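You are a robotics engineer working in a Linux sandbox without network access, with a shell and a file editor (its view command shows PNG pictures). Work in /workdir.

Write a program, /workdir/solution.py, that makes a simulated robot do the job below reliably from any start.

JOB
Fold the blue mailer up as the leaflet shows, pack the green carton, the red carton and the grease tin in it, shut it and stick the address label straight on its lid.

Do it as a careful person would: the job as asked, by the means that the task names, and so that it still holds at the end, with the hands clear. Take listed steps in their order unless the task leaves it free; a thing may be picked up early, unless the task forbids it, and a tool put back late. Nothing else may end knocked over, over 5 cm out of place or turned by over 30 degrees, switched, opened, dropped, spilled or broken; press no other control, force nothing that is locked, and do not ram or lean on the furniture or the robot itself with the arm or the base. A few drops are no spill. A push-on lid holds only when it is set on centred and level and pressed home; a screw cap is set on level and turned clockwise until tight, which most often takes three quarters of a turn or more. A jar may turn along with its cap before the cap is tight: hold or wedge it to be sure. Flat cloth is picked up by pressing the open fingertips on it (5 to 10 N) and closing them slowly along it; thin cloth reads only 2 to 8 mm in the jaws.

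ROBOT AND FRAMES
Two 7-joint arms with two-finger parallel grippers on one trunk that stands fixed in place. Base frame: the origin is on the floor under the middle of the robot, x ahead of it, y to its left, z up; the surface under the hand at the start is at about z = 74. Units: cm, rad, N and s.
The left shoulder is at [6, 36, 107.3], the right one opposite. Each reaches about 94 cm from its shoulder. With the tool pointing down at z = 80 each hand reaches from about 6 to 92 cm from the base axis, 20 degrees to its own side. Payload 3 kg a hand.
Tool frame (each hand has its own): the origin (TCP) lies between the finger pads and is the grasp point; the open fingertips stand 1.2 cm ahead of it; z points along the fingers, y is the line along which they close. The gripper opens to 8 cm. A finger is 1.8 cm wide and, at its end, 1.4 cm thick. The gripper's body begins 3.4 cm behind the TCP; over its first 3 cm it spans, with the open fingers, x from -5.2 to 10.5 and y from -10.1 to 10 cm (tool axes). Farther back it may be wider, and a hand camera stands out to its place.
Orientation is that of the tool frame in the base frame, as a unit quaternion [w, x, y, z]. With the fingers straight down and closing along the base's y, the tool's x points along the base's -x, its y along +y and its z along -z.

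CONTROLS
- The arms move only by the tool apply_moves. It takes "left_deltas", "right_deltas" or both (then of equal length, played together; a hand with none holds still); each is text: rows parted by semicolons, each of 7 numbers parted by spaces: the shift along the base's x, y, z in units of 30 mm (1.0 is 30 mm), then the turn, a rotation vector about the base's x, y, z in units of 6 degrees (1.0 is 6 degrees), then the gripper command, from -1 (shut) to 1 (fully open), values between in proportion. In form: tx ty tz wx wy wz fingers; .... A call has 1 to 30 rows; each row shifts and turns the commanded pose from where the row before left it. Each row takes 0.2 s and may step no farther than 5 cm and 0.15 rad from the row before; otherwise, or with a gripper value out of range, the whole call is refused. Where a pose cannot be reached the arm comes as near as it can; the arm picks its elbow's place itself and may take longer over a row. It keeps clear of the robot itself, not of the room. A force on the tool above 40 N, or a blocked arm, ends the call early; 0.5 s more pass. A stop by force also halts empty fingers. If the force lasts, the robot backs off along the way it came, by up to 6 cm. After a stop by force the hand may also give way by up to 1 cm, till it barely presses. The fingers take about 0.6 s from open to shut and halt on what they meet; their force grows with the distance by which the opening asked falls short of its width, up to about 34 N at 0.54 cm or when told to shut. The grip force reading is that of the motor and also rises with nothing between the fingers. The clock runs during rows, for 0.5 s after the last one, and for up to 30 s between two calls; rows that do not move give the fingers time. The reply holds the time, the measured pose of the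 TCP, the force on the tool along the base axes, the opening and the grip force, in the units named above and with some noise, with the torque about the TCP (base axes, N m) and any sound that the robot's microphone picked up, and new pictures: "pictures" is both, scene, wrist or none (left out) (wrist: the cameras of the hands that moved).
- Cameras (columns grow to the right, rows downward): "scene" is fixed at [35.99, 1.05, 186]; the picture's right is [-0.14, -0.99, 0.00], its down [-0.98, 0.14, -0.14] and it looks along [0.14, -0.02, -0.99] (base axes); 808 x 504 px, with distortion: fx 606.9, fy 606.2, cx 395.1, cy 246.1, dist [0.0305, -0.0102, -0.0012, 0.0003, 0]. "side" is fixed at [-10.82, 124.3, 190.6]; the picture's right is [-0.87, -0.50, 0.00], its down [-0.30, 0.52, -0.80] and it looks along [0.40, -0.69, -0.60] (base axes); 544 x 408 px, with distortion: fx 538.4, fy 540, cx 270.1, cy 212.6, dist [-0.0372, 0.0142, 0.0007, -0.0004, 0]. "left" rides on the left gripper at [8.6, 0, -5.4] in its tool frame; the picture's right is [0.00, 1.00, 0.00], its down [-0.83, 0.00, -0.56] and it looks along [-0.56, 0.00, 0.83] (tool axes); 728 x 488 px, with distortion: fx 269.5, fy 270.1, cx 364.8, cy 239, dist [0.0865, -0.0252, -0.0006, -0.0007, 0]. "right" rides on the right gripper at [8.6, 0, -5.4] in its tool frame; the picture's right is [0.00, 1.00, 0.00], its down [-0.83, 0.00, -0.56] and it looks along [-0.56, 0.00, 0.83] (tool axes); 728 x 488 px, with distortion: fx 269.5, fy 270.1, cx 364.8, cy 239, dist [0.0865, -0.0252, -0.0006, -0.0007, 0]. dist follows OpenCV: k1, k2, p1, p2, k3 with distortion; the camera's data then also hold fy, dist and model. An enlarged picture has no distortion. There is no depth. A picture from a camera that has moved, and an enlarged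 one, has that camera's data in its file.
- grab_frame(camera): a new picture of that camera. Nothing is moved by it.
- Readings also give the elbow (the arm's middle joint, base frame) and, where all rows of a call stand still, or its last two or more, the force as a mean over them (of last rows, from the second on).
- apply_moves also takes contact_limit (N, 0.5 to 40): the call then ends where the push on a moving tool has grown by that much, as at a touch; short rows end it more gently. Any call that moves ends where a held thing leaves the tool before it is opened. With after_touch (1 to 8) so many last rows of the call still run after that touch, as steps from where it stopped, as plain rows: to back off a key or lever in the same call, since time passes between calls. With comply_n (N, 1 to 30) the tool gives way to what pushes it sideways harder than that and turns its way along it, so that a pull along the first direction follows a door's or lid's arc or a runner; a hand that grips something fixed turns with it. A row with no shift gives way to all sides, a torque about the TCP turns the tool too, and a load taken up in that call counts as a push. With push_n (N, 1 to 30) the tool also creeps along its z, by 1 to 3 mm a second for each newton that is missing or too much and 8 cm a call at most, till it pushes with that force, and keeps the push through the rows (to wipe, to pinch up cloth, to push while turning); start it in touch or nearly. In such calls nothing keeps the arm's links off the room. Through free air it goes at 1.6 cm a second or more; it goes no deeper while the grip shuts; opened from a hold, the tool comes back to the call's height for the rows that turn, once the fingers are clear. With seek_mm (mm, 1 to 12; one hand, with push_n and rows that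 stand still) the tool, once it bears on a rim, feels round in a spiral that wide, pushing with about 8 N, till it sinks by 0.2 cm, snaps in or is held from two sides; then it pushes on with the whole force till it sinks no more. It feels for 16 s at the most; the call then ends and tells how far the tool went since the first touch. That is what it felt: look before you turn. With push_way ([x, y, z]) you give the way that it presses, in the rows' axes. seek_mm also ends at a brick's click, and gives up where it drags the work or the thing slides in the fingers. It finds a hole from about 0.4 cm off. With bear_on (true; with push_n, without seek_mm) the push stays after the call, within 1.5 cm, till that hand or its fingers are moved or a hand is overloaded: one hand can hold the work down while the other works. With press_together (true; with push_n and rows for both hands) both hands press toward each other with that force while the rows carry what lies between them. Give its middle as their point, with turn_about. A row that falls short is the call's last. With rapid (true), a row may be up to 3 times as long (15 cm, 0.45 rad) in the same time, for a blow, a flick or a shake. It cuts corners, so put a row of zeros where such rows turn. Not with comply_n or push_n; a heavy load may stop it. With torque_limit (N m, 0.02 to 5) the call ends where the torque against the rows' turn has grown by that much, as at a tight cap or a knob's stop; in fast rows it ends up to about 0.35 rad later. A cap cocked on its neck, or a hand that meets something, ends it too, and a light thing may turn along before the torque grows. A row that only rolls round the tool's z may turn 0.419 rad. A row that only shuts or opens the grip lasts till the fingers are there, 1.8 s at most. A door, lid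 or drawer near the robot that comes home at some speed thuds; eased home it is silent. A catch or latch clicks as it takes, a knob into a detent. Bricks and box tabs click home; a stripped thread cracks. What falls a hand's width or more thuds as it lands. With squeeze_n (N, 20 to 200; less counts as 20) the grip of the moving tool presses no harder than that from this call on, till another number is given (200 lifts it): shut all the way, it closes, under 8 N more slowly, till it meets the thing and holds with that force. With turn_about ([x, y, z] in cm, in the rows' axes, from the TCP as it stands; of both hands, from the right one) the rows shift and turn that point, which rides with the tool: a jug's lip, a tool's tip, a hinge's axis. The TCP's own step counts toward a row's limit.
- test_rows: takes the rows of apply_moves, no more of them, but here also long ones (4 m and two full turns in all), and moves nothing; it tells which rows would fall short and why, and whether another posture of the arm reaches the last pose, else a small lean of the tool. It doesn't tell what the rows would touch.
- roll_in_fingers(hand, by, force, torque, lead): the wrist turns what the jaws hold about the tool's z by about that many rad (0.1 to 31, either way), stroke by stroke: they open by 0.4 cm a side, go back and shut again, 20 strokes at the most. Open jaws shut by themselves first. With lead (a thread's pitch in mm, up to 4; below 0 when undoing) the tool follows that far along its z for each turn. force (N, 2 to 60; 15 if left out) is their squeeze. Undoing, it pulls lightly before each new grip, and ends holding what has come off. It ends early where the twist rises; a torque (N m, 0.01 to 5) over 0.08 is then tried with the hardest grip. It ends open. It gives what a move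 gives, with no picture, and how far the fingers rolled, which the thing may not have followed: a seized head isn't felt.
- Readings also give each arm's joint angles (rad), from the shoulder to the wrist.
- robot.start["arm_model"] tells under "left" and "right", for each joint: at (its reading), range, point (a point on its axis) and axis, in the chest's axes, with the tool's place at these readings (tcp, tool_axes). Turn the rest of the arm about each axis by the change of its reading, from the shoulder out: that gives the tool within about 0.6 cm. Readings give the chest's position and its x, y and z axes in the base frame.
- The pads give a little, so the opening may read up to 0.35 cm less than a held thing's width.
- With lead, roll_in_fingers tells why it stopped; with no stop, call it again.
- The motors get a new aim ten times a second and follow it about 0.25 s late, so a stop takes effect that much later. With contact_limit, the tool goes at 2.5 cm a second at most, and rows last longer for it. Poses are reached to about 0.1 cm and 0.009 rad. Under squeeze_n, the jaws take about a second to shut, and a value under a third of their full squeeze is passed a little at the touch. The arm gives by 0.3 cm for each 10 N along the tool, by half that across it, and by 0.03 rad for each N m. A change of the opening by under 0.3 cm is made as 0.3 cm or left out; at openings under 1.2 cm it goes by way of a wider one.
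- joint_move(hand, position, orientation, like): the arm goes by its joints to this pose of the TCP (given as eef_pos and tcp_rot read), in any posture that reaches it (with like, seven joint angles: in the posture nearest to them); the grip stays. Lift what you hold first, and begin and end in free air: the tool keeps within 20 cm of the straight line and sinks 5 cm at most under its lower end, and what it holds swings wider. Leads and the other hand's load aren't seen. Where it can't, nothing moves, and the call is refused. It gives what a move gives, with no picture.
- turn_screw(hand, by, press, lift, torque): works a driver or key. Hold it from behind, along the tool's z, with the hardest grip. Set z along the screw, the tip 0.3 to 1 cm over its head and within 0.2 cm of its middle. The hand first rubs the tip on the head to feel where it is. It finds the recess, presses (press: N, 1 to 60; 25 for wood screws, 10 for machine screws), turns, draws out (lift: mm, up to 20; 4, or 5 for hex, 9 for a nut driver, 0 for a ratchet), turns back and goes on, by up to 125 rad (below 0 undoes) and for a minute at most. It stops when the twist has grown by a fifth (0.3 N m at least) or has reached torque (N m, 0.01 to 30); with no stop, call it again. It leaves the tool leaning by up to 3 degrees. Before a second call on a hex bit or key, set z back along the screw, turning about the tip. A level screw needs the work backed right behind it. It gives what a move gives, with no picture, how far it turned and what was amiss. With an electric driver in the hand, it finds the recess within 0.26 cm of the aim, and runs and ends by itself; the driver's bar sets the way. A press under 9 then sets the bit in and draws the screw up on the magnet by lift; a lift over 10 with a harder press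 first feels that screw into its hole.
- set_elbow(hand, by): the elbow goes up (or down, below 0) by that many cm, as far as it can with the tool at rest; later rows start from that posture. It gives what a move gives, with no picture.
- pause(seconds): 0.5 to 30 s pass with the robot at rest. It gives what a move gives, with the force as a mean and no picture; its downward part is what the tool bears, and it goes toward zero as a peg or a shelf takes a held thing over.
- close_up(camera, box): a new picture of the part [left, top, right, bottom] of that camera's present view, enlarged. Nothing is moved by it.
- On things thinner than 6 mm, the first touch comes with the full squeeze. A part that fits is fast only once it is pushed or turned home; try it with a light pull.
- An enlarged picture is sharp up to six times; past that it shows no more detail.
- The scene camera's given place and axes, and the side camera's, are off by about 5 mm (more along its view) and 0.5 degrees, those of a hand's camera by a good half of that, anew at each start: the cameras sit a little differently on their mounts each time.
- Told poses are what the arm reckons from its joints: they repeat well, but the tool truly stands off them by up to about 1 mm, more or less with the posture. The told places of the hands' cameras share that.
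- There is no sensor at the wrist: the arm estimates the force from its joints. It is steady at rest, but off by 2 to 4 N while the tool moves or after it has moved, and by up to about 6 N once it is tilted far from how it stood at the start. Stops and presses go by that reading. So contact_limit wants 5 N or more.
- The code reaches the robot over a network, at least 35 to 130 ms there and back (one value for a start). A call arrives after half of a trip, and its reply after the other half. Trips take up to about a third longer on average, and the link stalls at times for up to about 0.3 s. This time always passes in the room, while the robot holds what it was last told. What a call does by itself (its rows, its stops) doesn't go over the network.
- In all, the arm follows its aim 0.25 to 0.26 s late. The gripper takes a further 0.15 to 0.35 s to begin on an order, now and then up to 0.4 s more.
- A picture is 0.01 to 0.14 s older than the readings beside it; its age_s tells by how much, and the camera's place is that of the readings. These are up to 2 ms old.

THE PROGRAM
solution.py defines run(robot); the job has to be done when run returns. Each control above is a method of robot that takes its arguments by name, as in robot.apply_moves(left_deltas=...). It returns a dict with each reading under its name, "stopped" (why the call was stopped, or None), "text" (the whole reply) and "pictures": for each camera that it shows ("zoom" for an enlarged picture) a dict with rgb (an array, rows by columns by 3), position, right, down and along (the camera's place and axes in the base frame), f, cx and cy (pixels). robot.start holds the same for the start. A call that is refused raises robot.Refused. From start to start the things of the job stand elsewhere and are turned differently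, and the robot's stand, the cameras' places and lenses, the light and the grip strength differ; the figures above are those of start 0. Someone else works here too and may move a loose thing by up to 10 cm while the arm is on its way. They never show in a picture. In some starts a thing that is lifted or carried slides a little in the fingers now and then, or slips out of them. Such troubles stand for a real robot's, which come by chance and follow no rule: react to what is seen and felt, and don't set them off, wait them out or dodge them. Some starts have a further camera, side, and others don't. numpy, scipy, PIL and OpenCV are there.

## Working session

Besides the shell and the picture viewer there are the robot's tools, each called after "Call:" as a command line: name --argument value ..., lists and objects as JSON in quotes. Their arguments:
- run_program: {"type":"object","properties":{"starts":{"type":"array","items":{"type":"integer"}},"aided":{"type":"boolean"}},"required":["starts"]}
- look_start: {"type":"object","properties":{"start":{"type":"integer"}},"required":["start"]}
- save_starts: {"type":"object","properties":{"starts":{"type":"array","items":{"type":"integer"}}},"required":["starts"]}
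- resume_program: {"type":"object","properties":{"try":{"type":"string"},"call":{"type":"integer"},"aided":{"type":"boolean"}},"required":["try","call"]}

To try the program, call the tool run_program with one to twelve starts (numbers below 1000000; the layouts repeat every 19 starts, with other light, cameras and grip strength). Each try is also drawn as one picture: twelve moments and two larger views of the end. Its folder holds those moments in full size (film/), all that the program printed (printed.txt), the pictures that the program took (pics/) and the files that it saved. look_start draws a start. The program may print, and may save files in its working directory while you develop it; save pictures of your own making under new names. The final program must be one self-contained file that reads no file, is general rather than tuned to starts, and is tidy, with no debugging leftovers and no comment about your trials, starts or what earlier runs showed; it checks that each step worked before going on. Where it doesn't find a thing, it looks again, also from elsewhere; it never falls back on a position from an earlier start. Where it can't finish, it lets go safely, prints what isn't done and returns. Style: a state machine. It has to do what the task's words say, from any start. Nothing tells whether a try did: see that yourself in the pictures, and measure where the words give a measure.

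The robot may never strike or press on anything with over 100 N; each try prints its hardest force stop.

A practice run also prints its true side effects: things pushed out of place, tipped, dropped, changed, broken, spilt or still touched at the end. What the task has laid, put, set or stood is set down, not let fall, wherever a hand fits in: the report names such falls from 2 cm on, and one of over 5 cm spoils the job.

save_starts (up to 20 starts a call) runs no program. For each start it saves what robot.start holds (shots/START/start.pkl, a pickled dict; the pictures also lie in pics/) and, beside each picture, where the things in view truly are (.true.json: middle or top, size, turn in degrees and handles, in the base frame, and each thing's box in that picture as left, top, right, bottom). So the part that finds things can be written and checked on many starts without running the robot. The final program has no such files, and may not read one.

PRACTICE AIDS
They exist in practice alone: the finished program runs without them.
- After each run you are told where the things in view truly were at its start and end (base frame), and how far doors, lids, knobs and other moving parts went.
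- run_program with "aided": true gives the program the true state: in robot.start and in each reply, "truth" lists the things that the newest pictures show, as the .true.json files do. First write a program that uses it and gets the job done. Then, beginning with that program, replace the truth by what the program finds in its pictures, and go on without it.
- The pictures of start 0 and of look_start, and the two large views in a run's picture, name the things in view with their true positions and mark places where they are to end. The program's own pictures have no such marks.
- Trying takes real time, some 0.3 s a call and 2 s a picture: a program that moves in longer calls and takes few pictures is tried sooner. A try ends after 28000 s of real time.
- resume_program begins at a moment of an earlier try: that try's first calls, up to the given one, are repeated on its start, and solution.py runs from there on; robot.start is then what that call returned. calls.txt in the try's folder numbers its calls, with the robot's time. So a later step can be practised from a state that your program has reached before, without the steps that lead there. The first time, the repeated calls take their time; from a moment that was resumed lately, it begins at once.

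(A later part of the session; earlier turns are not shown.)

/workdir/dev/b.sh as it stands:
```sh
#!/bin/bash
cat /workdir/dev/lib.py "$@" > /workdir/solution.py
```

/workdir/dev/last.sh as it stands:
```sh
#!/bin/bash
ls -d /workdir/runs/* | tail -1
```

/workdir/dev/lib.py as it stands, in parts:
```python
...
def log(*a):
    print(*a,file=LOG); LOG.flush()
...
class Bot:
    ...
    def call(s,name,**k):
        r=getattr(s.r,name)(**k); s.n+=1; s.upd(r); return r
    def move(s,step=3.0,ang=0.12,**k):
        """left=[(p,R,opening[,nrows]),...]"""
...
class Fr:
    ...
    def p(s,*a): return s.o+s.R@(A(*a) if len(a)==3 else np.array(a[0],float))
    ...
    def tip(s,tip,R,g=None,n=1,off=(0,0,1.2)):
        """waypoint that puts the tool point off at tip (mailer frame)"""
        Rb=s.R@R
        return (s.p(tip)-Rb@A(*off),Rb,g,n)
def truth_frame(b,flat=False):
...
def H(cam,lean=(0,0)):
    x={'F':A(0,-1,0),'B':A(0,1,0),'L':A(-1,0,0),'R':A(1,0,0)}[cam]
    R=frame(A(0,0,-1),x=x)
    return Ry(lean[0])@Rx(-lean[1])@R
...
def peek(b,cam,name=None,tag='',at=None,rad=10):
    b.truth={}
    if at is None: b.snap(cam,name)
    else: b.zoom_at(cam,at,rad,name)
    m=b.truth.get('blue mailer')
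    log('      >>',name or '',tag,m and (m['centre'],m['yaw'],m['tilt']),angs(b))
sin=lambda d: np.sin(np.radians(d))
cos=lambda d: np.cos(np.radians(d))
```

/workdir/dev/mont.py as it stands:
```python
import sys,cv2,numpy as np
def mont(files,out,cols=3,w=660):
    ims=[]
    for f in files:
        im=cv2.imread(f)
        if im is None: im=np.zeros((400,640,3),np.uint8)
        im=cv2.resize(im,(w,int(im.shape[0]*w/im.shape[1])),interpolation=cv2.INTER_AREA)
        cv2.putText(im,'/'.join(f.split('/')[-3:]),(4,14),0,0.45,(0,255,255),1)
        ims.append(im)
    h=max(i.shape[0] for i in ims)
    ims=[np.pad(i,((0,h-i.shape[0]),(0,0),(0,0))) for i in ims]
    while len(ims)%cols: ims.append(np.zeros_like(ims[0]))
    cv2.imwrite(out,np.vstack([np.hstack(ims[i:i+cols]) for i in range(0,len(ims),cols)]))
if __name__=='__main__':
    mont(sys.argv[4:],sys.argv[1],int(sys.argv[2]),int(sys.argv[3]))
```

Call:
run_program --starts '[9]' --aided true

```text
start 9: the program ran to its end; ended at 21 s after 12 calls; force stops 0; side effects: order box is still touched; picture: runs/008_start9/film.png
truly, at the start (base frame, cm): blue mailer middle [46.0, 3.1, 74.1], turned -100.0 degrees; green carton middle [55.3, 35.2, 75.6], turned -85.0 degrees; blue mailer inside top [46.4, 3.0, 74.3], turned -100.0 degrees; red carton middle [47.5, 34.5, 75.6], turned -85.0 degrees; grease tin middle [39.9, 33.9, 75.6], turned -85.0 degrees; address label middle [47.0, -31.1, 81.5], turned -101.0 degrees; order board middle [47.3, 34.5, 74.4], turned -85.0 degrees; orange towel middle [64.8, 56.0, 75.9], its own corners [[61.8, 51.2, 74.3], [56.2, 59.6, 74.3], [59.7, 60.9, 78.0], [77.1, 47.5, 74.3]], 36% lying open; blue mailer right outer wall middle [43.8,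 -10.0, 74.1], turned to -0.0 degrees (shut 90.0, open 0.0); blue mailer right back ear middle [52.8, -10.3, 74.1], turned to 0.0 degrees (shut 90.0, open 0.0); blue mailer left inner wall middle [49.5, 23.6, 74.1], turned to 0.0 degrees (shut 90.0, open 0.0); blue mailer back wall middle [55.0, 1.5, 74.1], turned to -0.0 degrees (shut 90.0, open 0.0); blue mailer right wall top middle [43.1, -13.8, 74.1], turned to 0.0 degrees (shut 90.0, open 0.0); blue mailer right front ear middle [35.1, -7.3, 74.1], turned to -0.0 degrees (shut 90.0, open 0.0); blue mailer right inner wall middle [42.5, -17.4, 74.1], turned to 0.0 degrees (shut 90.0, open 0.0); blue mailer right lid wing middle [61.9, -11.1, 74.1], turned to 0.0 degrees (shut 90.0, open 0.0)
truly, at the end (base frame, cm): blue mailer middle [46.0, 3.0, 74.1], turned -100.0 degrees; green carton middle [55.3, 35.2, 75.6], turned -85.0 degrees; blue mailer inside top [46.4, 3.0, 74.3], turned -100.0 degrees; red carton middle [47.5, 34.5, 75.6], turned -85.0 degrees; grease tin middle [39.9, 33.9, 75.6], turned -85.0 degrees; address label middle [47.0, -31.1, 81.5], turned -101.0 degrees; blue mailer back wall middle [55.0, 1.5, 74.1], turned to 0.0 degrees (shut 90.0, open 0.0); blue mailer front wall middle [37.1, 4.6, 74.2], turned to -0.0 degrees (shut 90.0, open 0.0); blue mailer right front ear middle [35.2, -7.3, 74.2], turned to -0.0 degrees (shut 90.0, open 0.0); blue mailer left back ear middle [56.9, 13.4, 74.2], turned to 0.0 degrees (shut 90.0, open 0.0); blue mailer right back ear middle [52.9, -10.3, 74.2], turned to 0.0 degrees (shut 90.0, open 0.0); blue mailer lid middle [63.8, 0.0, 74.2], turned to -0.0 degrees (shut 90.0, open 0.0); blue mailer left outer wall middle [48.3, 16.1, 74.2], turned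 to 0.0 degrees (shut 90.0, open 0.0); blue mailer right outer wall middle [43.8, -10.1, 74.2], turned to 0.0 degrees (shut 90.0, open 0.0); blue mailer left front ear middle [39.2, 16.4, 74.2], turned to -0.0 degrees (shut 90.0, open 0.0); blue mailer left lid wing middle [65.7, 11.1, 74.2], turned to -0.0 degrees (shut 90.0, open 0.0)
truly, parts that move: blue mailer right outer wall turns from 90 (shut) to 0 (open) degrees: -0 at the start, -0 to -0 on the way, 0 at the end; blue mailer right back ear turns from 90 (shut) to 0 (open) degrees: 0 at the start, 0 to 0 on the way, 0 at the end; blue mailer left inner wall turns from 90 (shut) to 0 (open) degrees: 0 at the start, 0 to 0 on the way, 0 at the end; blue mailer back wall turns from 90 (shut) to 0 (open) degrees: -0 at the start, -0 to -0 on the way, 0 at the end; blue mailer right wall top turns from 90 (shut) to 0 (open) degrees: 0 at the start, 0 to 0 on the way, -0 at the end; blue mailer right front ear turns from 90 (shut) to 0 (open) degrees: -0 at the start, -0 to -0 on the way, -0 at the end; blue mailer right inner wall turns from 90 (shut) to 0 (open) degrees: 0 at the start, 0 to 0 on the way, 0 at the end; blue mailer right lid wing turns from 90 (shut) to 0 (open) degrees: 0 at the start, 0 to 0 on the way, 0 at the end
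```

```bash
cd /workdir; d=$(dev/last.sh); cat $d/log.txt | cut -c1-260; python3 dev/mont.py v/m1.png 4 480 $d/z?.png 
```

```text
[46.    3.08 74.  ] -99.67133979512546
#1 t=3.6 | l err [ 0.03  0.02 -0.12] 0.006 F [-1.3, 2.9, 0.0] o 8.01 g 0.1 | r err [ 0.03 -0.01 -0.08] 0.006 F [0.8, -0.4, 0.2] o 8.01 g 0.1 
#2 t=7.0 | l err [-0.11  0.11 -0.19] 0.003 F [-1.4, 1.1, -1.0] o 8.01 g 0.0 
#3 t=9.7 | l err [-0.15  0.1  -0.09] 0.006 F [-3.6, 0.7, 1.1] o 8.01 g 0.0 | r err [0.07 0.04 0.03] 0.005 F [0.2, 0.9, 0.3] o 8.01 g 0.2 
#4 t=13.5 | l err [-0.13  0.09  0.38] 0.006 F [-5.5, 4.4, 12.3] o 8.01 g 0.1 | r err [ 0.03 -0.01 -0.06] 0.004 F [1.5, 0.8, -0.5] o 8.01 g 0.1 
#5 t=15.3 | r err [-0.49  0.1  -0.08] 0.004 F [1.5, 0.3, -1.0] o 8.01 g 0.1 
      >> z0  ([46.0, 3.1, 74.1], -100.0, 0) 
#7 t=18.4 | r err [-0.81  0.18 -1.26] 0.004 F [-0.3, 0.2, -0.5] o 8.01 g 0.1 
      >> z1  ([46.0, 3.0, 74.1], -100.0, 0) 
#9 t=19.8 | r err [-2.24  0.42 -3.78] 0.004 F [-0.3, 0.1, -0.5] o 8.01 g 0.0  right hand out of reach, approached as far as the arm can: row 3 (row 3: the arm would meet the other arm; short by 0.3 cm and 0.0 rad)
      >> z2  ([46.0, 3.0, 74.1], -100.0, 0) 
#11 t=21.1 | r err [-2.32  0.36 -4.99] 0.004 F [0.2, 1.3, 0.7] o 8.01 g 0.1  right hand out of reach, approached as far as the arm can: row 3 (row 3: the arm would meet the other arm; short by 1.2 cm and 0.0 rad)
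      >> z3 after 45 ([46.0, 3.0, 74.1], -100.0, 0) 
```

View /workdir/v/m1.png

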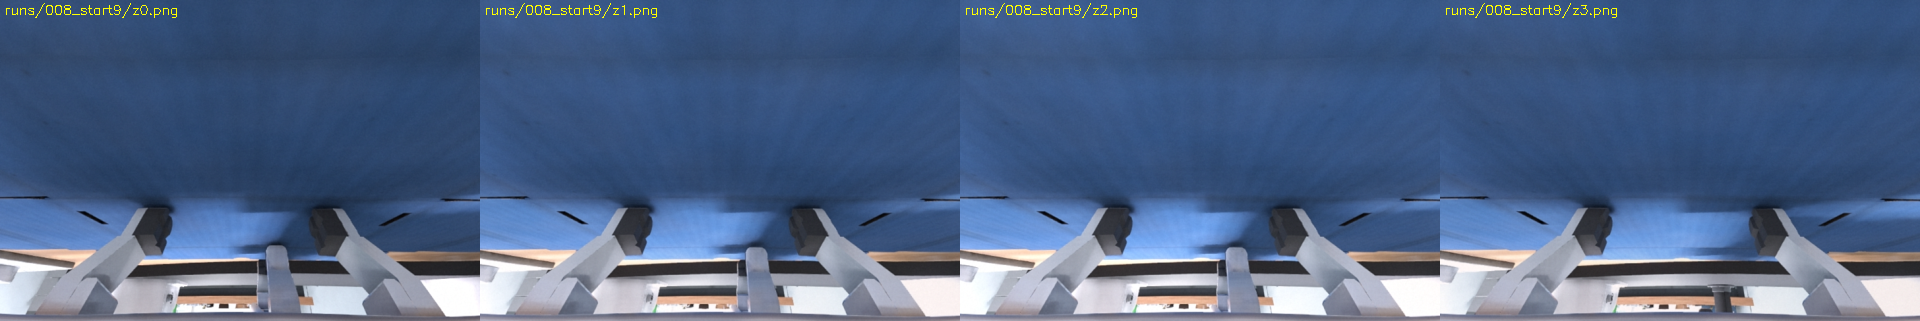

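```bash
cd /workdir; cat > dev/e4.py <<'E'
def run(robot):
    b=Bot(robot)
    M=truth_frame(b,True); log(M.o,M.yaw)
    RH=H('B',(0,22))
    hold=lambda z,n=1: M.tip((0,5.0,z),RH,8,n,(0.85,0,1.28))
    pad=lambda v,z,n=1,lean=0: M.tip((0,v,z),H('F',(0,lean)),4,n,(-0.85,0,1.28))
    b.move(right=M.tip((14,-14,20),H('F'),4),left=M.tip((-14,6,20),H('L'),8))
    b.move(left=M.tip((-6,8,15),H('B'),8))
    b.move(right=pad(-13,3),left=hold(1.0))
    b.move(right=pad(-13,.12,8),left=[hold(.5,3),hold(0.0,8)])
    b.move(right=[pad(-12.2,.12,6)])
    peek(b,'left','z0')
    def arc(t,ov,lean=0,n=2,r=6.9): return pad(-5.66-r*cos(t)+ov,.12+r*sin(t)-min(.5,t/40),n,lean)
    b.move(right=[arc(t,.35) for t in (2,4,7,10,15,20)])
    peek(b,'left','z1')
    b.move(right=[arc(t,.2,-(t-20)*.8) for t in (25,30,35,40,45)])
    peek(b,'left','z2')
    def face(t,lean=-25,n=1): # the finger's edge on the outer face
        return pad(-5.66-5.5*cos(t)-.15*sin(t),.15+5.5*sin(t)-.15*cos(t),n,lean)
    b.move(right=[face(t) for t in (45,35,25,15)])
    peek(b,'left','z3','after 45')
    for top in (70,90,110,130,150):
        b.move(right=[face(t) for t in range(20,top+1,10)])
        peek(b,'left','at%d'%top)
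        b.move(right=[face(t) for t in range(top,19,-10)])
        peek(b,'left','after%d'%top)
    b.call('pause',seconds=20)
    peek(b,'left',None,'20 s later')
E
dev/b.sh dev/e4.py
```

```text
(no output)
```

Call:
run_program --starts '[9]' --aided true

```text
start 9: the program ran to its end; ended at 71 s after 34 calls; force stops 0; side effects: order box is still touched; picture: runs/009_start9/film.png
truly, at the start (base frame, cm): blue mailer middle [46.0, 3.1, 74.1], turned -100.0 degrees; green carton middle [55.3, 35.2, 75.6], turned -85.0 degrees; blue mailer inside top [46.4, 3.0, 74.3], turned -100.0 degrees; red carton middle [47.5, 34.5, 75.6], turned -85.0 degrees; grease tin middle [39.9, 33.9, 75.6], turned -85.0 degrees; address label middle [47.0, -31.1, 81.5], turned -101.0 degrees; order board middle [47.3, 34.5, 74.4], turned -85.0 degrees; orange towel middle [64.8, 56.0, 75.9], its own corners [[61.8, 51.2, 74.3], [56.2, 59.6, 74.3], [59.7, 60.9, 78.0], [77.1, 47.5, 74.3]], 36% lying open; blue mailer right outer wall middle [43.8, -10.0, 74.1], turned to -0.0 degrees (shut 90.0, open 0.0); blue mailer right back ear middle [52.8, -10.3, 74.1], turned to 0.0 degrees (shut 90.0, open 0.0); blue mailer left inner wall middle [49.5, 23.6, 74.1], turned to 0.0 degrees (shut 90.0, open 0.0); blue mailer back wall middle [55.0, 1.5, 74.1], turned to -0.0 degrees (shut 90.0, open 0.0); blue mailer right wall top middle [43.1, -13.8, 74.1], turned to 0.0 degrees (shut 90.0, open 0.0); blue mailer right front ear middle [35.1, -7.3, 74.1], turned to -0.0 degrees (shut 90.0, open 0.0); blue mailer right inner wall middle [42.5, -17.4, 74.1], turned to 0.0 degrees (shut 90.0, open 0.0); blue mailer right lid wing middle [61.9, -11.1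, 74.1], turned to 0.0 degrees (shut 90.0, open 0.0)
truly, at the end (base frame, cm): blue mailer middle [46.2, 3.0, 74.1], turned -100.0 degrees; green carton middle [55.3, 35.2, 75.6], turned -85.0 degrees; blue mailer inside top [46.5, 3.0, 74.3], turned -100.0 degrees; red carton middle [47.5, 34.5, 75.6], turned -85.0 degrees; grease tin middle [39.9, 33.9, 75.6], turned -85.0 degrees; address label middle [47.0, -31.1, 81.5], turned -101.0 degrees; blue mailer front wall middle [37.2, 4.6, 74.2], turned to 0.9 degrees (shut 90.0, open 0.0); blue mailer back wall middle [55.1, 1.5, 74.1], turned to 0.0 degrees (shut 90.0, open 0.0); blue mailer right front ear middle [35.3, -7.3, 74.2], turned to -0.0 degrees (shut 90.0, open 0.0); blue mailer left back ear middle [57.0, 13.3, 74.2], turned to 0.0 degrees (shut 90.0, open 0.0); blue mailer left front ear middle [39.4, 16.4, 74.2], turned to -0.0 degrees (shut 90.0, open 0.0); blue mailer right back ear middle [52.9, -10.3, 74.2], turned to 0.0 degrees (shut 90.0, open 0.0); blue mailer lid middle [63.9, 0.0, 74.2], turned to 0.0 degrees (shut 90.0, open 0.0); blue mailer left outer wall middle [48.4, 16.1, 74.2], turned to 0.0 degrees (shut 90.0, open 0.0); blue mailer right outer wall middle [43.9, -10.1, 74.2], turned to 0.0 degrees (shut 90.0, open 0.0); blue mailer left lid wing middle [65.8, 11.1, 74.2], turned to -0.0 degrees (shut 90.0, open 0.0)
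truly, parts that move: blue mailer right outer wall turns from 90 (shut) to 0 (open) degrees: -0 at the start, -0 to 0.1 on the way, 0 at the end; blue mailer right back ear turns from 90 (shut) to 0 (open) degrees: 0 at the start, 0 to 0 on the way, 0 at the end; blue mailer left inner wall turns from 90 (shut) to 0 (open) degrees: 0 at the start, 0 to 0 on the way, 0 at the end; blue mailer back wall turns from 90 (shut) to 0 (open) degrees: -0 at the start, -0 to -0 on the way, 0 at the end; blue mailer right wall top turns from 90 (shut) to 0 (open) degrees: 0 at the start, 0 to 0 on the way, -0 at the end; blue mailer right front ear turns from 90 (shut) to 0 (open) degrees: -0 at the start, -0 to -0 on the way, -0 at the end; blue mailer right inner wall turns from 90 (shut) to 0 (open) degrees: 0 at the start, 0 to 0 on the way, 0 at the end; blue mailer right lid wing turns from 90 (shut) to 0 (open) degrees: 0 at the start, 0 to 0 on the way, 0 at the end
```

```bash
cd /workdir; d=$(dev/last.sh); cat $d/log.txt | cut -c1-260; python3 dev/mont.py v/m1.png 4 480 $d/z?.png $d/at130.png $d/after130.png 
```

```text
[46.    3.08 74.  ] -99.67133979512546
#1 t=3.6 | l err [-0.01  0.06 -0.11] 0.006 F [-1.6, 2.9, 0.3] o 8.01 g 0.1 | r err [-0.07 -0.08 -0.09] 0.004 F [0.8, -0.2, 0.2] o 3.99 g 0.1 
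#2 t=7.0 | l err [-0.08  0.03 -0.17] 0.006 F [-1.7, 1.3, -1.3] o 8.01 g 0.0 
#3 t=9.3 | l err [-0.13 -0.01 -0.12] 0.001 F [-0.1, 1.0, 0.7] o 8.01 g 0.0 | r err [-0.04 -0.07  0.04] 0.006 F [1.2, 0.6, 1.1] o 3.99 g 0.1 
#4 t=13.1 | l err [-0.08  0.02  0.29] 0.003 F [-4.7, 4.1, 12.3] o 8.01 g 0.1 | r err [-0.11 -0.05 -0.01] 0.004 F [1.2, 1.3, -0.4] o 3.99 g 0.1 
#5 t=15.0 | r err [-0.23 -0.03  0.01] 0.004 F [-1.8, 1.0, -0.5] o 3.99 g 0.2 
      >> z0  ([46.1, 3.1, 74.1], -100.0, 0) 
#7 t=18.2 | r err [-0.13 -0.01 -0.06] 0.004 F [1.3, 0.8, 0.0] o 3.99 g 0.1 
      >> z1  ([46.2, 3.0, 74.1], -100.0, 0) F=1
#9 t=20.9 | r err [-0.06 -0.02  0.04] 0.004 F [1.0, 1.5, 0.6] o 3.99 g 0.1 
      >> z2  ([46.2, 3.0, 74.1], -100.0, 0) F=1
#11 t=22.6 | r err [-0.13 -0.02  0.01] 0.008 F [1.6, 0.1, -1.1] o 3.99 g 0.0 
      >> z3 after 45 ([46.2, 3.0, 74.1], -100.0, 0) F=1
#13 t=24.6 | r err [-0.05 -0.03  0.05] 0.008 F [-0.2, 1.9, 0.3] o 3.99 g 0.0 
      >> at70  ([46.2, 3.0, 74.1], -100.0, 0) F=1
#15 t=26.5 | r err [-0.11 -0.04 -0.01] 0.008 F [0.8, -0.2, 2.8] o 3.99 g 0.0 
      >> after70  ([46.2, 3.0, 74.1], -100.0, 0) F=1
#17 t=28.9 | r err [-0.1  -0.    0.01] 0.009 F [0.7, 1.6, 0.3] o 3.99 g 0.1 
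      >> at90  ([46.2, 3.0, 74.1], -100.0, 0) F=0.9
#19 t=31.2 | r err [-0.08  0.02  0.02] 0.008 F [1.8, 0.4, 2.0] o 3.99 g 0.0 
      >> after90  ([46.2, 3.0, 74.1], -100.0, 0) F=0.9
#21 t=34.0 | r err [-0.06 -0.03  0.03] 0.008 F [0.0, 0.8, 0.9] o 3.99 g 0.2 
      >> at110  ([46.2, 3.0, 74.1], -100.0, 0) F=0.9
#23 t=36.7 | r err [-0.06  0.   -0.02] 0.008 F [2.0, 1.8, -0.5] o 3.99 g 0.0 
      >> after110  ([46.2, 3.0, 74.1], -100.0, 0) F=0.9
#25 t=39.9 | r err [-0.07 -0.04 -0.03] 0.006 F [1.0, 1.3, -0.2] o 3.99 g 0.0 
      >> at130  ([46.2, 3.0, 74.1], -100.0, 0) F=0.9
#27 t=43.0 | r err [-0.06 -0.02  0.01] 0.004 F [3.5, 0.3, 1.1] o 3.99 g 0.0 
      >> after130  ([46.2, 3.0, 74.1], -100.0, 0) F=0.9
#29 t=46.6 | r err [-0.1  -0.01 -0.05] 0.004 F [2.2, 0.4, 0.5] o 3.99 g 0.1 
      >> at150  ([46.2, 3.0, 74.1], -100.0, 0) F=0.9
#31 t=50.1 | r err [-0.04 -0.01 -0.01] 0.004 F [1.8, 0.9, 1.2] o 3.99 g 0.0 
      >> after150  ([46.2, 3.0, 74.1], -100.0, 0) F=0.9
      >>  20 s later ([46.2, 3.0, 74.1], -100.0, 0) F=0.9
```

```bash
cd /workdir; cat > dev/e4.py <<'E'
def run(robot):
    b=Bot(robot)
    M=truth_frame(b,True)
    RH=H('B',(0,22))
    hold=lambda z,n=1: M.tip((0,5.0,z),RH,8,n,(0.85,0,1.28))
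    pad=lambda v,z,n=1,lean=0: M.tip((0,v,z),H('F',(0,lean)),4,n,(-0.85,0,1.28))
    b.move(right=M.tip((14,-14,20),H('F'),4),left=M.tip((-14,6,20),H('L'),8))
    b.move(left=M.tip((-6,8,15),H('B'),8))
    b.move(right=pad(-13,3),left=hold(1.0))
    b.move(right=pad(-13,.05,8),left=[hold(.5,3),hold(-0.15,8)])
    b.move(right=[pad(-12.2,.05,6)])
    peek(b,'right','z0',at=M.p(0,-12.5,0),rad=3.5)
    b.move(right=[pad(-11.9,.05,3)])
    peek(b,'right','z1',at=M.p(0,-12.5,0),rad=3.5)
    def arc(t,ov,lean=0,n=2,r=6.9): return pad(-5.66-r*cos(t)+ov,.05+r*sin(t)-min(.5,t/40),n,lean)
    for i,t in enumerate((2,5,10,20)):
        b.move(right=[arc(t,.7)])
        peek(b,'right','z%d'%(i+2),at=M.p(0,-12.5,t/10),rad=3.5)
    b.move(right=[arc(t,.4,-(t-20)*.8) for t in (25,30,35,40,45)])
    peek(b,'left')
    if b.truth['blue mailer front wall']['now']<20: return
    def face(t,lean=-25,n=1): # the finger's edge on the outer face
        return pad(-5.66-5.5*cos(t)-.15*sin(t)+.3,.15+5.5*sin(t)-.15*cos(t),n,lean)
    b.move(right=[face(t) for t in (45,35,25,15)])
    peek(b,'left',None,'after 45')
    for top in (70,90,110,130,150):
        b.move(right=[face(t) for t in range(20,top+1,10)])
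        peek(b,'left','at%d'%top)
        b.move(right=[face(t) for t in range(top,19,-10)])
        peek(b,'left','after%d'%top)
    b.call('pause',seconds=20)
    peek(b,'left',None,'20 s later')
E
dev/b.sh dev/e4.py
```

```text
(no output)
```

Call:
run_program --starts '[9]' --aided true

```text
start 9: the program ran to its end; ended at 24 s after 18 calls; force stops 1, the hardest at 40 N; side effects: order box is still touched; picture: runs/010_start9/film.png
truly, at the start (base frame, cm): blue mailer middle [46.0, 3.1, 74.1], turned -100.0 degrees; green carton middle [55.3, 35.2, 75.6], turned -85.0 degrees; blue mailer inside top [46.4, 3.0, 74.3], turned -100.0 degrees; red carton middle [47.5, 34.5, 75.6], turned -85.0 degrees; grease tin middle [39.9, 33.9, 75.6], turned -85.0 degrees; address label middle [47.0, -31.1, 81.5], turned -101.0 degrees; order board middle [47.3, 34.5, 74.4], turned -85.0 degrees; orange towel middle [64.8, 56.0, 75.9], its own corners [[61.8, 51.2, 74.3], [56.2, 59.6, 74.3], [59.7, 60.9, 78.0], [77.1, 47.5, 74.3]], 36% lying open; blue mailer right outer wall middle [43.8, -10.0, 74.1], turned to -0.0 degrees (shut 90.0, open 0.0); blue mailer right back ear middle [52.8, -10.3, 74.1], turned to 0.0 degrees (shut 90.0, open 0.0); blue mailer left inner wall middle [49.5, 23.6, 74.1], turned to 0.0 degrees (shut 90.0, open 0.0); blue mailer back wall middle [55.0, 1.5, 74.1], turned to -0.0 degrees (shut 90.0, open 0.0); blue mailer right wall top middle [43.1, -13.8, 74.1], turned to 0.0 degrees (shut 90.0, open 0.0); blue mailer right front ear middle [35.1, -7.3, 74.1], turned to -0.0 degrees (shut 90.0, open 0.0); blue mailer right inner wall middle [42.5, -17.4, 74.1], turned to 0.0 degrees (shut 90.0, open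 0.0); blue mailer right lid wing middle [61.9, -11.1, 74.1], turned to 0.0 degrees (shut 90.0, open 0.0)
truly, at the end (base frame, cm): blue mailer middle [46.4, 3.0, 74.1], turned -100.0 degrees; green carton middle [55.3, 35.2, 75.6], turned -85.0 degrees; blue mailer inside top [46.8, 2.9, 74.3], turned -100.0 degrees; red carton middle [47.5, 34.5, 75.6], turned -85.0 degrees; grease tin middle [39.9, 33.9, 75.6], turned -85.0 degrees; address label middle [47.0, -31.1, 81.5], turned -101.0 degrees; blue mailer back wall middle [55.4, 1.4, 74.1], turned to -0.0 degrees (shut 90.0, open 0.0); blue mailer front wall middle [37.4, 4.5, 74.2], turned to 0.8 degrees (shut 90.0, open 0.0); blue mailer left back ear middle [57.3, 13.3, 74.2], turned to 0.0 degrees (shut 90.0, open 0.0); blue mailer right back ear middle [53.2, -10.4, 74.2], turned to 0.0 degrees (shut 90.0, open 0.0); blue mailer right front ear middle [35.5, -7.3, 74.2], turned to -0.0 degrees (shut 90.0, open 0.0); blue mailer left front ear middle [39.6, 16.3, 74.2], turned to 0.0 degrees (shut 90.0, open 0.0); blue mailer lid middle [64.2, -0.1, 74.2], turned to 0.0 degrees (shut 90.0, open 0.0); blue mailer left outer wall middle [48.6, 16.1, 74.2], turned to 0.0 degrees (shut 90.0, open 0.0); blue mailer right outer wall middle [44.1, -10.1, 74.2], turned to 0.2 degrees (shut 90.0, open 0.0); blue mailer left lid wing middle [66.1, 11.0, 74.2], turned to 0.0 degrees (shut 90.0, open 0.0)
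truly, parts that move: blue mailer right outer wall turns from 90 (shut) to 0 (open) degrees: -0 at the start, -0 to 0.2 on the way, 0.2 at the end; blue mailer right back ear turns from 90 (shut) to 0 (open) degrees: 0 at the start, 0 to 0 on the way, 0 at the end; blue mailer left inner wall turns from 90 (shut) to 0 (open) degrees: 0 at the start, 0 to 0 on the way, 0 at the end; blue mailer back wall turns from 90 (shut) to 0 (open) degrees: -0 at the start, -0 to 1.8 on the way, -0 at the end; blue mailer right wall top turns from 90 (shut) to 0 (open) degrees: 0 at the start, 0 to 0 on the way, 0 at the end; blue mailer right front ear turns from 90 (shut) to 0 (open) degrees: -0 at the start, -0 to -0 on the way, -0 at the end; blue mailer right inner wall turns from 90 (shut) to 0 (open) degrees: 0 at the start, 0 to 0 on the way, 0 at the end; blue mailer right lid wing turns from 90 (shut) to 0 (open) degrees: 0 at the start, 0 to 0 on the way, 0 at the end
```

```bash
cd /workdir; d=$(dev/last.sh); tail -n +4 $d/log.txt | cut -c1-200; python3 dev/mont.py v/m1.png 3 480 $d/z?.png  
```

```text
#4 t=13.1 | l err [-0.05  0.02  0.43] 0.004 F [-5.7, 5.4, 16.2] o 7.98 g 0.1 | r err [-0.12 -0.04  0.03] 0.004 F [0.9, 1.7, -0.2] o 3.99 g 0.1 
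#5 t=15.0 | r err [-0.2  -0.05 -0.01] 0.004 F [-2.2, 0.3, -1.1] o 3.99 g 0.5 
      >> z0  ([46.1, 3.0, 74.1], -100.0, 0) 
#7 t=16.4 | r err [-0.36  0.02 -0.01] 0.006 F [-6.4, 1.2, -0.6] o 3.99 g 0.2 
      >> z1  ([46.3, 3.0, 74.1], -100.0, 0) 
#9 t=17.6 | r err [-0.35 -0.01 -0.03] 0.008 F [-6.2, 1.4, -1.8] o 3.99 g 0.1 
      >> z2  ([46.3, 3.0, 74.2], -100.0, 0) F=1.2
#11 t=18.7 | r err [-0.34  0.   -0.08] 0.008 F [-6.2, 0.5, -1.7] o 3.99 g 0.5 
      >> z3  ([46.3, 3.0, 74.2], -100.0, 1) B=0.5 F=1.8
#13 t=19.9 | r err [-0.4  -0.01 -0.06] 0.006 F [-5.0, 1.8, -2.2] o 3.99 g 0.0 
      >> z4  ([46.3, 3.0, 74.3], -100.0, 2) B=1.8 F=2.6
#15 t=21.1 | r err [-0.49  0.07 -0.53] 0.004 F [1.4, 1.6, 0.9] o 3.99 g 0.1 stopped in row 2 (left hand): the force on the tool passed its limit at 40 N (the readings are 
      >> z5  ([46.4, 3.0, 74.1], -100.0, 0) F=0.8
#17 t=24.0 | r err [ 0.06 -0.08  0.01] 0.005 F [0.1, 1.5, 0.6] o 3.99 g 0.1 
      >>   ([46.4, 3.0, 74.1], -100.0, 0) F=0.8
```

View /workdir/v/m1.png

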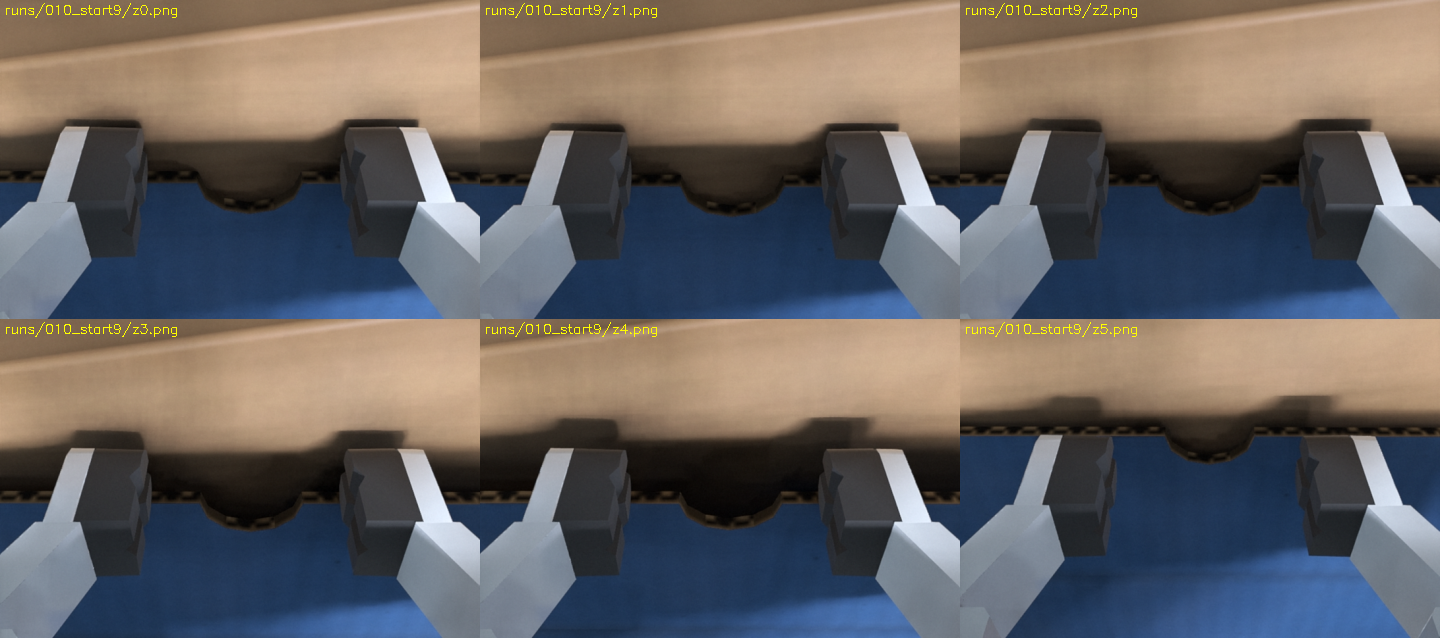

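```bash
cd /workdir; cat > dev/e4.py <<'E'
def run(robot):
    b=Bot(robot)
    M=truth_frame(b,True)
    RH=H('B',(0,22))
    hold=lambda z,n=1: M.tip((0,1.0,z),RH,8,n,(0.85,0,1.28))
    pad=lambda v,z,n=1,lean=0: M.tip((0,v,z),H('F',(0,lean)),4,n,(-0.85,0,1.28))
    b.move(right=M.tip((14,-14,20),H('F'),4),left=M.tip((-14,6,20),H('L'),8))
    b.move(left=M.tip((-6,8,15),H('B'),8))
    b.move(right=pad(-13,3),left=hold(1.0))
    b.move(right=pad(-13,.05,8),left=[hold(.5,3),hold(-0.1,8)])
    b.move(right=[pad(-12.2,.05,6),pad(-11.9,.05,3)])
    def arc(t,ov,lean=0,n=2,r=6.9): return pad(-5.66-r*cos(t)+ov,.05+r*sin(t)-min(.5,t/40),n,lean)
    for i,t in enumerate((5,10,20)):
        b.move(right=[arc(t,.7,n=4)])
        peek(b,'left','z%d'%(i+2))
    b.move(right=[arc(t,.5,-(t-20)*1.0) for t in (25,30,35,40,45)])
    peek(b,'left')
    if b.truth['blue mailer front wall']['now']<20: return
    def face(t,lean=-30,n=1): # the finger's edge on the outer face
        return pad(-5.66-5.5*cos(t)-.15*sin(t)+.3,.15+5.5*sin(t)-.15*cos(t),n,lean)
    b.move(right=[face(t) for t in (45,35,25,15)])
    peek(b,'left',None,'after 45')
    for top in (70,90,110,130):
        b.move(right=[face(t) for t in range(20,top+1,10)])
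        peek(b,'left','at%d'%top)
        b.move(right=[face(t) for t in range(top,19,-10)])
        peek(b,'left','after%d'%top)
    b.call('pause',seconds=20)
    peek(b,'left',None,'20 s later')
E
dev/b.sh dev/e4.py
```

```text
(no output)
```

Call:
run_program --starts '[9]' --aided true

```text
start 9: the program ran to its end; ended at 24 s after 13 calls; force stops 0; side effects: order box is still touched; picture: runs/011_start9/film.png
truly, at the start (base frame, cm): blue mailer middle [46.0, 3.1, 74.1], turned -100.0 degrees; green carton middle [55.3, 35.2, 75.6], turned -85.0 degrees; blue mailer inside top [46.4, 3.0, 74.3], turned -100.0 degrees; red carton middle [47.5, 34.5, 75.6], turned -85.0 degrees; grease tin middle [39.9, 33.9, 75.6], turned -85.0 degrees; address label middle [47.0, -31.1, 81.5], turned -101.0 degrees; order board middle [47.3, 34.5, 74.4], turned -85.0 degrees; orange towel middle [64.8, 56.0, 75.9], its own corners [[61.8, 51.2, 74.3], [56.2, 59.6, 74.3], [59.7, 60.9, 78.0], [77.1, 47.5, 74.3]], 36% lying open; blue mailer right outer wall middle [43.8, -10.0, 74.1], turned to -0.0 degrees (shut 90.0, open 0.0); blue mailer right back ear middle [52.8, -10.3, 74.1], turned to 0.0 degrees (shut 90.0, open 0.0); blue mailer left inner wall middle [49.5, 23.6, 74.1], turned to 0.0 degrees (shut 90.0, open 0.0); blue mailer back wall middle [55.0, 1.5, 74.1], turned to -0.0 degrees (shut 90.0, open 0.0); blue mailer right wall top middle [43.1, -13.8, 74.1], turned to 0.0 degrees (shut 90.0, open 0.0); blue mailer right front ear middle [35.1, -7.3, 74.1], turned to -0.0 degrees (shut 90.0, open 0.0); blue mailer right inner wall middle [42.5, -17.4, 74.1], turned to 0.0 degrees (shut 90.0, open 0.0); blue mailer right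 lid wing middle [61.9, -11.1, 74.1], turned to 0.0 degrees (shut 90.0, open 0.0)
truly, at the end (base frame, cm): blue mailer middle [46.4, 2.9, 74.1], turned -100.0 degrees; green carton middle [55.3, 35.2, 75.6], turned -85.0 degrees; blue mailer inside top [46.8, 2.9, 74.3], turned -100.0 degrees; red carton middle [47.5, 34.5, 75.6], turned -85.0 degrees; grease tin middle [39.9, 33.9, 75.6], turned -85.0 degrees; address label middle [47.0, -31.1, 81.5], turned -101.0 degrees; blue mailer front wall middle [37.5, 4.5, 74.2], turned to 1.2 degrees (shut 90.0, open 0.0); blue mailer back wall middle [55.4, 1.4, 74.1], turned to 0.0 degrees (shut 90.0, open 0.0); blue mailer right front ear middle [35.6, -7.4, 74.2], turned to 0.0 degrees (shut 90.0, open 0.0); blue mailer left front ear middle [39.6, 16.3, 74.2], turned to 0.0 degrees (shut 90.0, open 0.0); blue mailer left outer wall middle [48.7, 16.1, 74.2], turned to 0.0 degrees (shut 90.0, open 0.0); blue mailer right outer wall middle [44.2, -10.2, 74.1], turned to 0.0 degrees (shut 90.0, open 0.0); blue mailer left back ear middle [57.3, 13.3, 74.2], turned to 0.0 degrees (shut 90.0, open 0.0); blue mailer right back ear middle [53.2, -10.4, 74.2], turned to 0.0 degrees (shut 90.0, open 0.0); blue mailer left wall top middle [49.3, 19.8, 74.2], turned to -0.0 degrees (shut 90.0, open 0.0); blue mailer right wall top middle [43.5, -13.9, 74.2], turned to -0.0 degrees (shut 90.0, open 0.0)
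truly, parts that move: blue mailer right outer wall turns from 90 (shut) to 0 (open) degrees: -0 at the start, -0 to 0.1 on the way, 0 at the end; blue mailer right back ear turns from 90 (shut) to 0 (open) degrees: 0 at the start, 0 to 0 on the way, 0 at the end; blue mailer left inner wall turns from 90 (shut) to 0 (open) degrees: 0 at the start, 0 to 0 on the way, 0 at the end; blue mailer back wall turns from 90 (shut) to 0 (open) degrees: -0 at the start, -0 to -0 on the way, 0 at the end; blue mailer right wall top turns from 90 (shut) to 0 (open) degrees: 0 at the start, 0 to 0 on the way, -0 at the end; blue mailer right front ear turns from 90 (shut) to 0 (open) degrees: -0 at the start, -0 to -0 on the way, 0 at the end; blue mailer right inner wall turns from 90 (shut) to 0 (open) degrees: 0 at the start, 0 to 0 on the way, 0 at the end; blue mailer right lid wing turns from 90 (shut) to 0 (open) degrees: 0 at the start, 0 to 0 on the way, 0 at the end
```

```bash
cd /workdir; d=$(dev/last.sh); tail -n +4 $d/log.txt | cut -c1-200
```

```text
#4 t=13.1 | l err [-0.1  -0.05  0.39] 0.006 F [-5.6, 2.7, 15.8] o 7.98 g 0.1 | r err [-0.09 -0.06  0.  ] 0.004 F [1.2, 1.1, -0.2] o 3.99 g 0.1 
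#5 t=16.7 | r err [-0.34 -0.    0.01] 0.006 F [-5.8, 0.1, 0.5] o 3.99 g 0.4 
#6 t=18.5 | r err [-0.31  0.02 -0.28] 0.006 F [-3.2, 1.8, -1.0] o 3.99 g 0.0 
      >> z2  ([46.4, 3.0, 74.1], -100.0, 0) F=1.5
#8 t=20.0 | r err [-0.39  0.03 -0.75] 0.006 F [-3.1, 1.8, -0.9] o 3.99 g 0.1 
      >> z3  ([46.4, 3.0, 74.1], -100.0, 0) F=1.5
#10 t=21.6 | r err [-0.7   0.09 -1.66] 0.006 F [-3.2, 1.9, -0.9] o 3.99 g 0.1 
      >> z4  ([46.4, 3.0, 74.1], -100.0, 0) F=1.5
#12 t=24.3 | r err [-0.5   0.06 -1.57] 0.004 F [0.4, 1.9, 0.3] o 3.99 g 0.0 
      >>   ([46.4, 2.9, 74.1], -100.0, 0) F=1.2
```

```bash
cd /workdir; cat > dev/e4.py <<'E'
def run(robot):
    b=Bot(robot)
    M=truth_frame(b,True)
    RH=H('B',(0,22))
    hold=lambda z,n=1: M.tip((-4.5,1.0,z),RH,8,n,(0.85,0,1.28))
    pad=lambda v,z,n=1,lean=0: M.tip((3,v,z),H('F',(10,lean)),0,n,(-0.85,1.5,1.28))
    b.move(right=M.tip((14,-14,20),H('F'),0),left=M.tip((-14,6,20),H('L'),8))
    b.move(left=M.tip((-6,8,15),H('B'),8))
    b.move(right=pad(-13,3),left=hold(1.0))
    log(b.call('test_rows',right_deltas='0 0 1 0 0 0 -1;1 0 0 0 0 0 -1;1 0 0 0 0 0 -1;1 0 0 0 0 0 -1;1 0 0 0 0 0 -1'))
    pad=lambda v,z,n=1,lean=0,l2=0: M.tip((3,v,z),H('F',(l2,lean)),0,n,(-0.85,0,1.28))
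    b.move(right=pad(-13,.05,8),left=[hold(.5,3),hold(-0.1,8)])
    b.move(right=[pad(-12.2,.05,6),pad(-11.9,.05,3)])
    def arc(t,ov,lean=0,n=2,r=6.9): return pad(-5.66-r*cos(t)+ov,.05+r*sin(t)-min(.5,t/40),n,lean)
    for i,t in enumerate((5,10,20)):
        b.move(right=[arc(t,.7,n=4)])
        peek(b,'left','z%d'%(i+2))
    b.move(right=[arc(t,.5,-(t-20)*1.0) for t in (25,30,35,40,45)])
    peek(b,'left')
    if b.truth['blue mailer front wall']['now']<20: return
    def face(t,lean=-30,n=1): # the finger's edge on the outer face
        return pad(-5.66-5.5*cos(t)-.15*sin(t)+.3,.15+5.5*sin(t)-.15*cos(t),n,lean,15)
    b.move(right=[face(t) for t in (45,35,25,15)])
    peek(b,'left',None,'after 45')
    for top in (70,90,110,130):
        b.move(right=[face(t) for t in range(20,top+1,10)])
        peek(b,'left','at%d'%top)
        b.move(right=[face(t) for t in range(top,19,-10)])
        peek(b,'left','after%d'%top)
    b.call('pause',seconds=20)
    peek(b,'left',None,'20 s later')
E
dev/b.sh dev/e4.py
```

```text
(no output)
```

Call:
run_program --starts '[9]' --aided true

```text
start 9: the program ran to its end; ended at 23 s after 14 calls; force stops 0; side effects: order box is still touched; order box left side is still touched; picture: runs/012_start9/film.png
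truly, at the start (base frame, cm): blue mailer middle [46.0, 3.1, 74.1], turned -100.0 degrees; green carton middle [55.3, 35.2, 75.6], turned -85.0 degrees; blue mailer inside top [46.4, 3.0, 74.3], turned -100.0 degrees; red carton middle [47.5, 34.5, 75.6], turned -85.0 degrees; grease tin middle [39.9, 33.9, 75.6], turned -85.0 degrees; address label middle [47.0, -31.1, 81.5], turned -101.0 degrees; order board middle [47.3, 34.5, 74.4], turned -85.0 degrees; orange towel middle [64.8, 56.0, 75.9], its own corners [[61.8, 51.2, 74.3], [56.2, 59.6, 74.3], [59.7, 60.9, 78.0], [77.1, 47.5, 74.3]], 36% lying open; blue mailer right outer wall middle [43.8, -10.0, 74.1], turned to -0.0 degrees (shut 90.0, open 0.0); blue mailer right back ear middle [52.8, -10.3, 74.1], turned to 0.0 degrees (shut 90.0, open 0.0); blue mailer left inner wall middle [49.5, 23.6, 74.1], turned to 0.0 degrees (shut 90.0, open 0.0); blue mailer back wall middle [55.0, 1.5, 74.1], turned to -0.0 degrees (shut 90.0, open 0.0); blue mailer right wall top middle [43.1, -13.8, 74.1], turned to 0.0 degrees (shut 90.0, open 0.0); blue mailer right front ear middle [35.1, -7.3, 74.1], turned to -0.0 degrees (shut 90.0, open 0.0); blue mailer right inner wall middle [42.5, -17.4, 74.1], turned to 0.0 degrees (shut 90.0, open 0.0); blue mailer right lid wing middle [61.9, -11.1, 74.1], turned to 0.0 degrees (shut 90.0, open 0.0)
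truly, at the end (base frame, cm): blue mailer middle [46.4, 3.0, 74.1], turned -99.0 degrees; green carton middle [55.3, 35.2, 75.6], turned -85.0 degrees; blue mailer inside top [46.8, 2.9, 74.3], turned -99.0 degrees; red carton middle [47.5, 34.5, 75.6], turned -85.0 degrees; grease tin middle [39.9, 33.9, 75.6], turned -85.0 degrees; address label middle [47.0, -31.1, 81.5], turned -101.0 degrees; blue mailer front wall middle [37.4, 4.4, 74.2], turned to 0.8 degrees (shut 90.0, open 0.0); blue mailer left outer wall middle [48.5, 16.1, 74.2], turned to 0.0 degrees (shut 90.0, open 0.0); blue mailer back wall middle [55.4, 1.6, 74.1], turned to 0.0 degrees (shut 90.0, open 0.0); blue mailer right front ear middle [35.6, -7.4, 74.2], turned to 0.0 degrees (shut 90.0, open 0.0); blue mailer left back ear middle [57.1, 13.4, 74.2], turned to 0.0 degrees (shut 90.0, open 0.0); blue mailer left front ear middle [39.4, 16.3, 74.2], turned to 0.0 degrees (shut 90.0, open 0.0); blue mailer left wall top middle [49.1, 19.9, 74.2], turned to -0.0 degrees (shut 90.0, open 0.0); blue mailer left inner wall middle [49.7, 23.5, 74.2], turned to -0.0 degrees (shut 90.0, open 0.0); blue mailer right outer wall middle [44.3, -10.1, 74.1], turned to 0.0 degrees (shut 90.0, open 0.0); blue mailer lid middle [64.2, 0.1, 74.2], turned to -0.0 degrees (shut 90.0, open 0.0)
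truly, parts that move: blue mailer right outer wall turns from 90 (shut) to 0 (open) degrees: -0 at the start, -0 to -0 on the way, 0 at the end; blue mailer right back ear turns from 90 (shut) to 0 (open) degrees: 0 at the start, 0 to 0 on the way, 0 at the end; blue mailer left inner wall turns from 90 (shut) to 0 (open) degrees: 0 at the start, 0 to 0 on the way, -0 at the end; blue mailer back wall turns from 90 (shut) to 0 (open) degrees: -0 at the start, -0 to -0 on the way, 0 at the end; blue mailer right wall top turns from 90 (shut) to 0 (open) degrees: 0 at the start, 0 to 0 on the way, 0 at the end; blue mailer right front ear turns from 90 (shut) to 0 (open) degrees: -0 at the start, -0 to -0 on the way, 0 at the end; blue mailer right inner wall turns from 90 (shut) to 0 (open) degrees: 0 at the start, 0 to 0 on the way, 0 at the end; blue mailer right lid wing turns from 90 (shut) to 0 (open) degrees: 0 at the start, 0 to 0 on the way, 0 at the end
```

```bash
cd /workdir; d=$(dev/last.sh); tail -n +4 $d/log.txt | cut -c1-330
```

```text
{'stopped': None, 'text': 'right hand would fall short: row 4, 5 (row 4: the arm would meet the other arm; short by 2.5 cm and 0.0 rad; no clear posture reaches the last pose from here; it does with the tool turned by [0.419, 0.297, 0.07] rad about the base axes)', 'right hand would fall short': 'row 4, 5 (row 4: the arm would m
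#5 t=13.2 | l err [-0.13 -0.01  0.39] 0.003 F [-6.6, 4.2, 19.4] o 7.98 g 0.0 | r err [-0.11 -0.02 -0.01] 0.005 F [1.1, 0.4, -0.4] o 0.00 g 32.5 
#6 t=15.6 | r err [-0.33  0.01  0.  ] 0.006 F [-6.3, -0.3, 1.5] o 0.00 g 32.6 
#7 t=17.1 | r err [-0.31 -0.02 -0.08] 0.008 F [-6.4, 0.4, -1.4] o 0.00 g 33.0 
      >> z2  ([46.4, 3.0, 74.1], -99.0, 0) F=3.4
#9 t=18.6 | r err [-0.04  0.05 -0.08] 0.005 F [0.3, 0.1, -0.7] o 0.00 g 32.3 
      >> z3  ([46.4, 3.0, 74.1], -99.0, 0) F=0.8
#11 t=20.1 | r err [-0.09  0.02 -0.02] 0.005 F [1.6, 0.0, -0.2] o 0.00 g 32.7 
      >> z4  ([46.4, 3.0, 74.1], -99.0, 0) F=0.8
#13 t=22.9 | r err [-0.08 -0.01 -0.02] 0.004 F [0.3, 0.7, -2.8] o 0.00 g 32.2 
      >>   ([46.4, 3.0, 74.1], -99.0, 0) F=0.8
```

```bash
cd /workdir; cat > dev/e4.py <<'E'
def run(robot):
    b=Bot(robot)
    M=truth_frame(b,True)
    RH=H('B',(0,22))
    hold=lambda z,n=1: M.tip((-4.0,2.0,z),RH,8,n,(0.85,0,1.28))
    pad=lambda v,z,n=1,lean=0,l2=0: M.tip((3,v,z),H('F',(l2,lean)),0,n,(-0.85,0,1.28))
    b.move(right=M.tip((14,-14,20),H('F'),0),left=M.tip((-14,6,20),H('L'),8))
    b.move(left=M.tip((-6,8,15),H('B'),8))
    b.move(right=pad(-13,3),left=hold(1.0))
    b.move(right=pad(-13,.05,8),left=[hold(.5,3),hold(-0.1,8)])
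    def arc(t,ov,lean=0,n=1,r=6.9): return pad(-5.66-r*cos(t)+ov,.05+r*sin(t)-min(.7,t/30),n,lean)
    b.move(right=[pad(-12.2,.05,4),pad(-11.8,.05,2),pad(-11.8,.05,1)]+[arc(t,.9,-t/2) for t in (5,10,16,23,30)])
    peek(b,'left','z0')
    if b.truth['blue mailer front wall']['now']<15: return
    b.move(right=[arc(t,.5,-t*.6) for t in (35,40,45)])
    peek(b,'left','z1')
    def face(t,lean=-30,n=1): # the finger's edge on the outer face
        return pad(-5.66-5.5*cos(t)-.15*sin(t)+.3,.15+5.5*sin(t)-.15*cos(t),n,lean,15)
    b.move(right=[face(t) for t in (45,35,25)])
    peek(b,'left',None,'after 45')
    for top in (70,90,110,130):
        b.move(right=[face(t) for t in range(30,top+1,10)])
        peek(b,'left','at%d'%top)
        b.move(right=[face(t) for t in range(top,29,-10)])
        peek(b,'left','after%d'%top)
    b.call('pause',seconds=20)
    peek(b,'left',None,'20 s later')
E
dev/b.sh dev/e4.py
```

```text
(no output)
```

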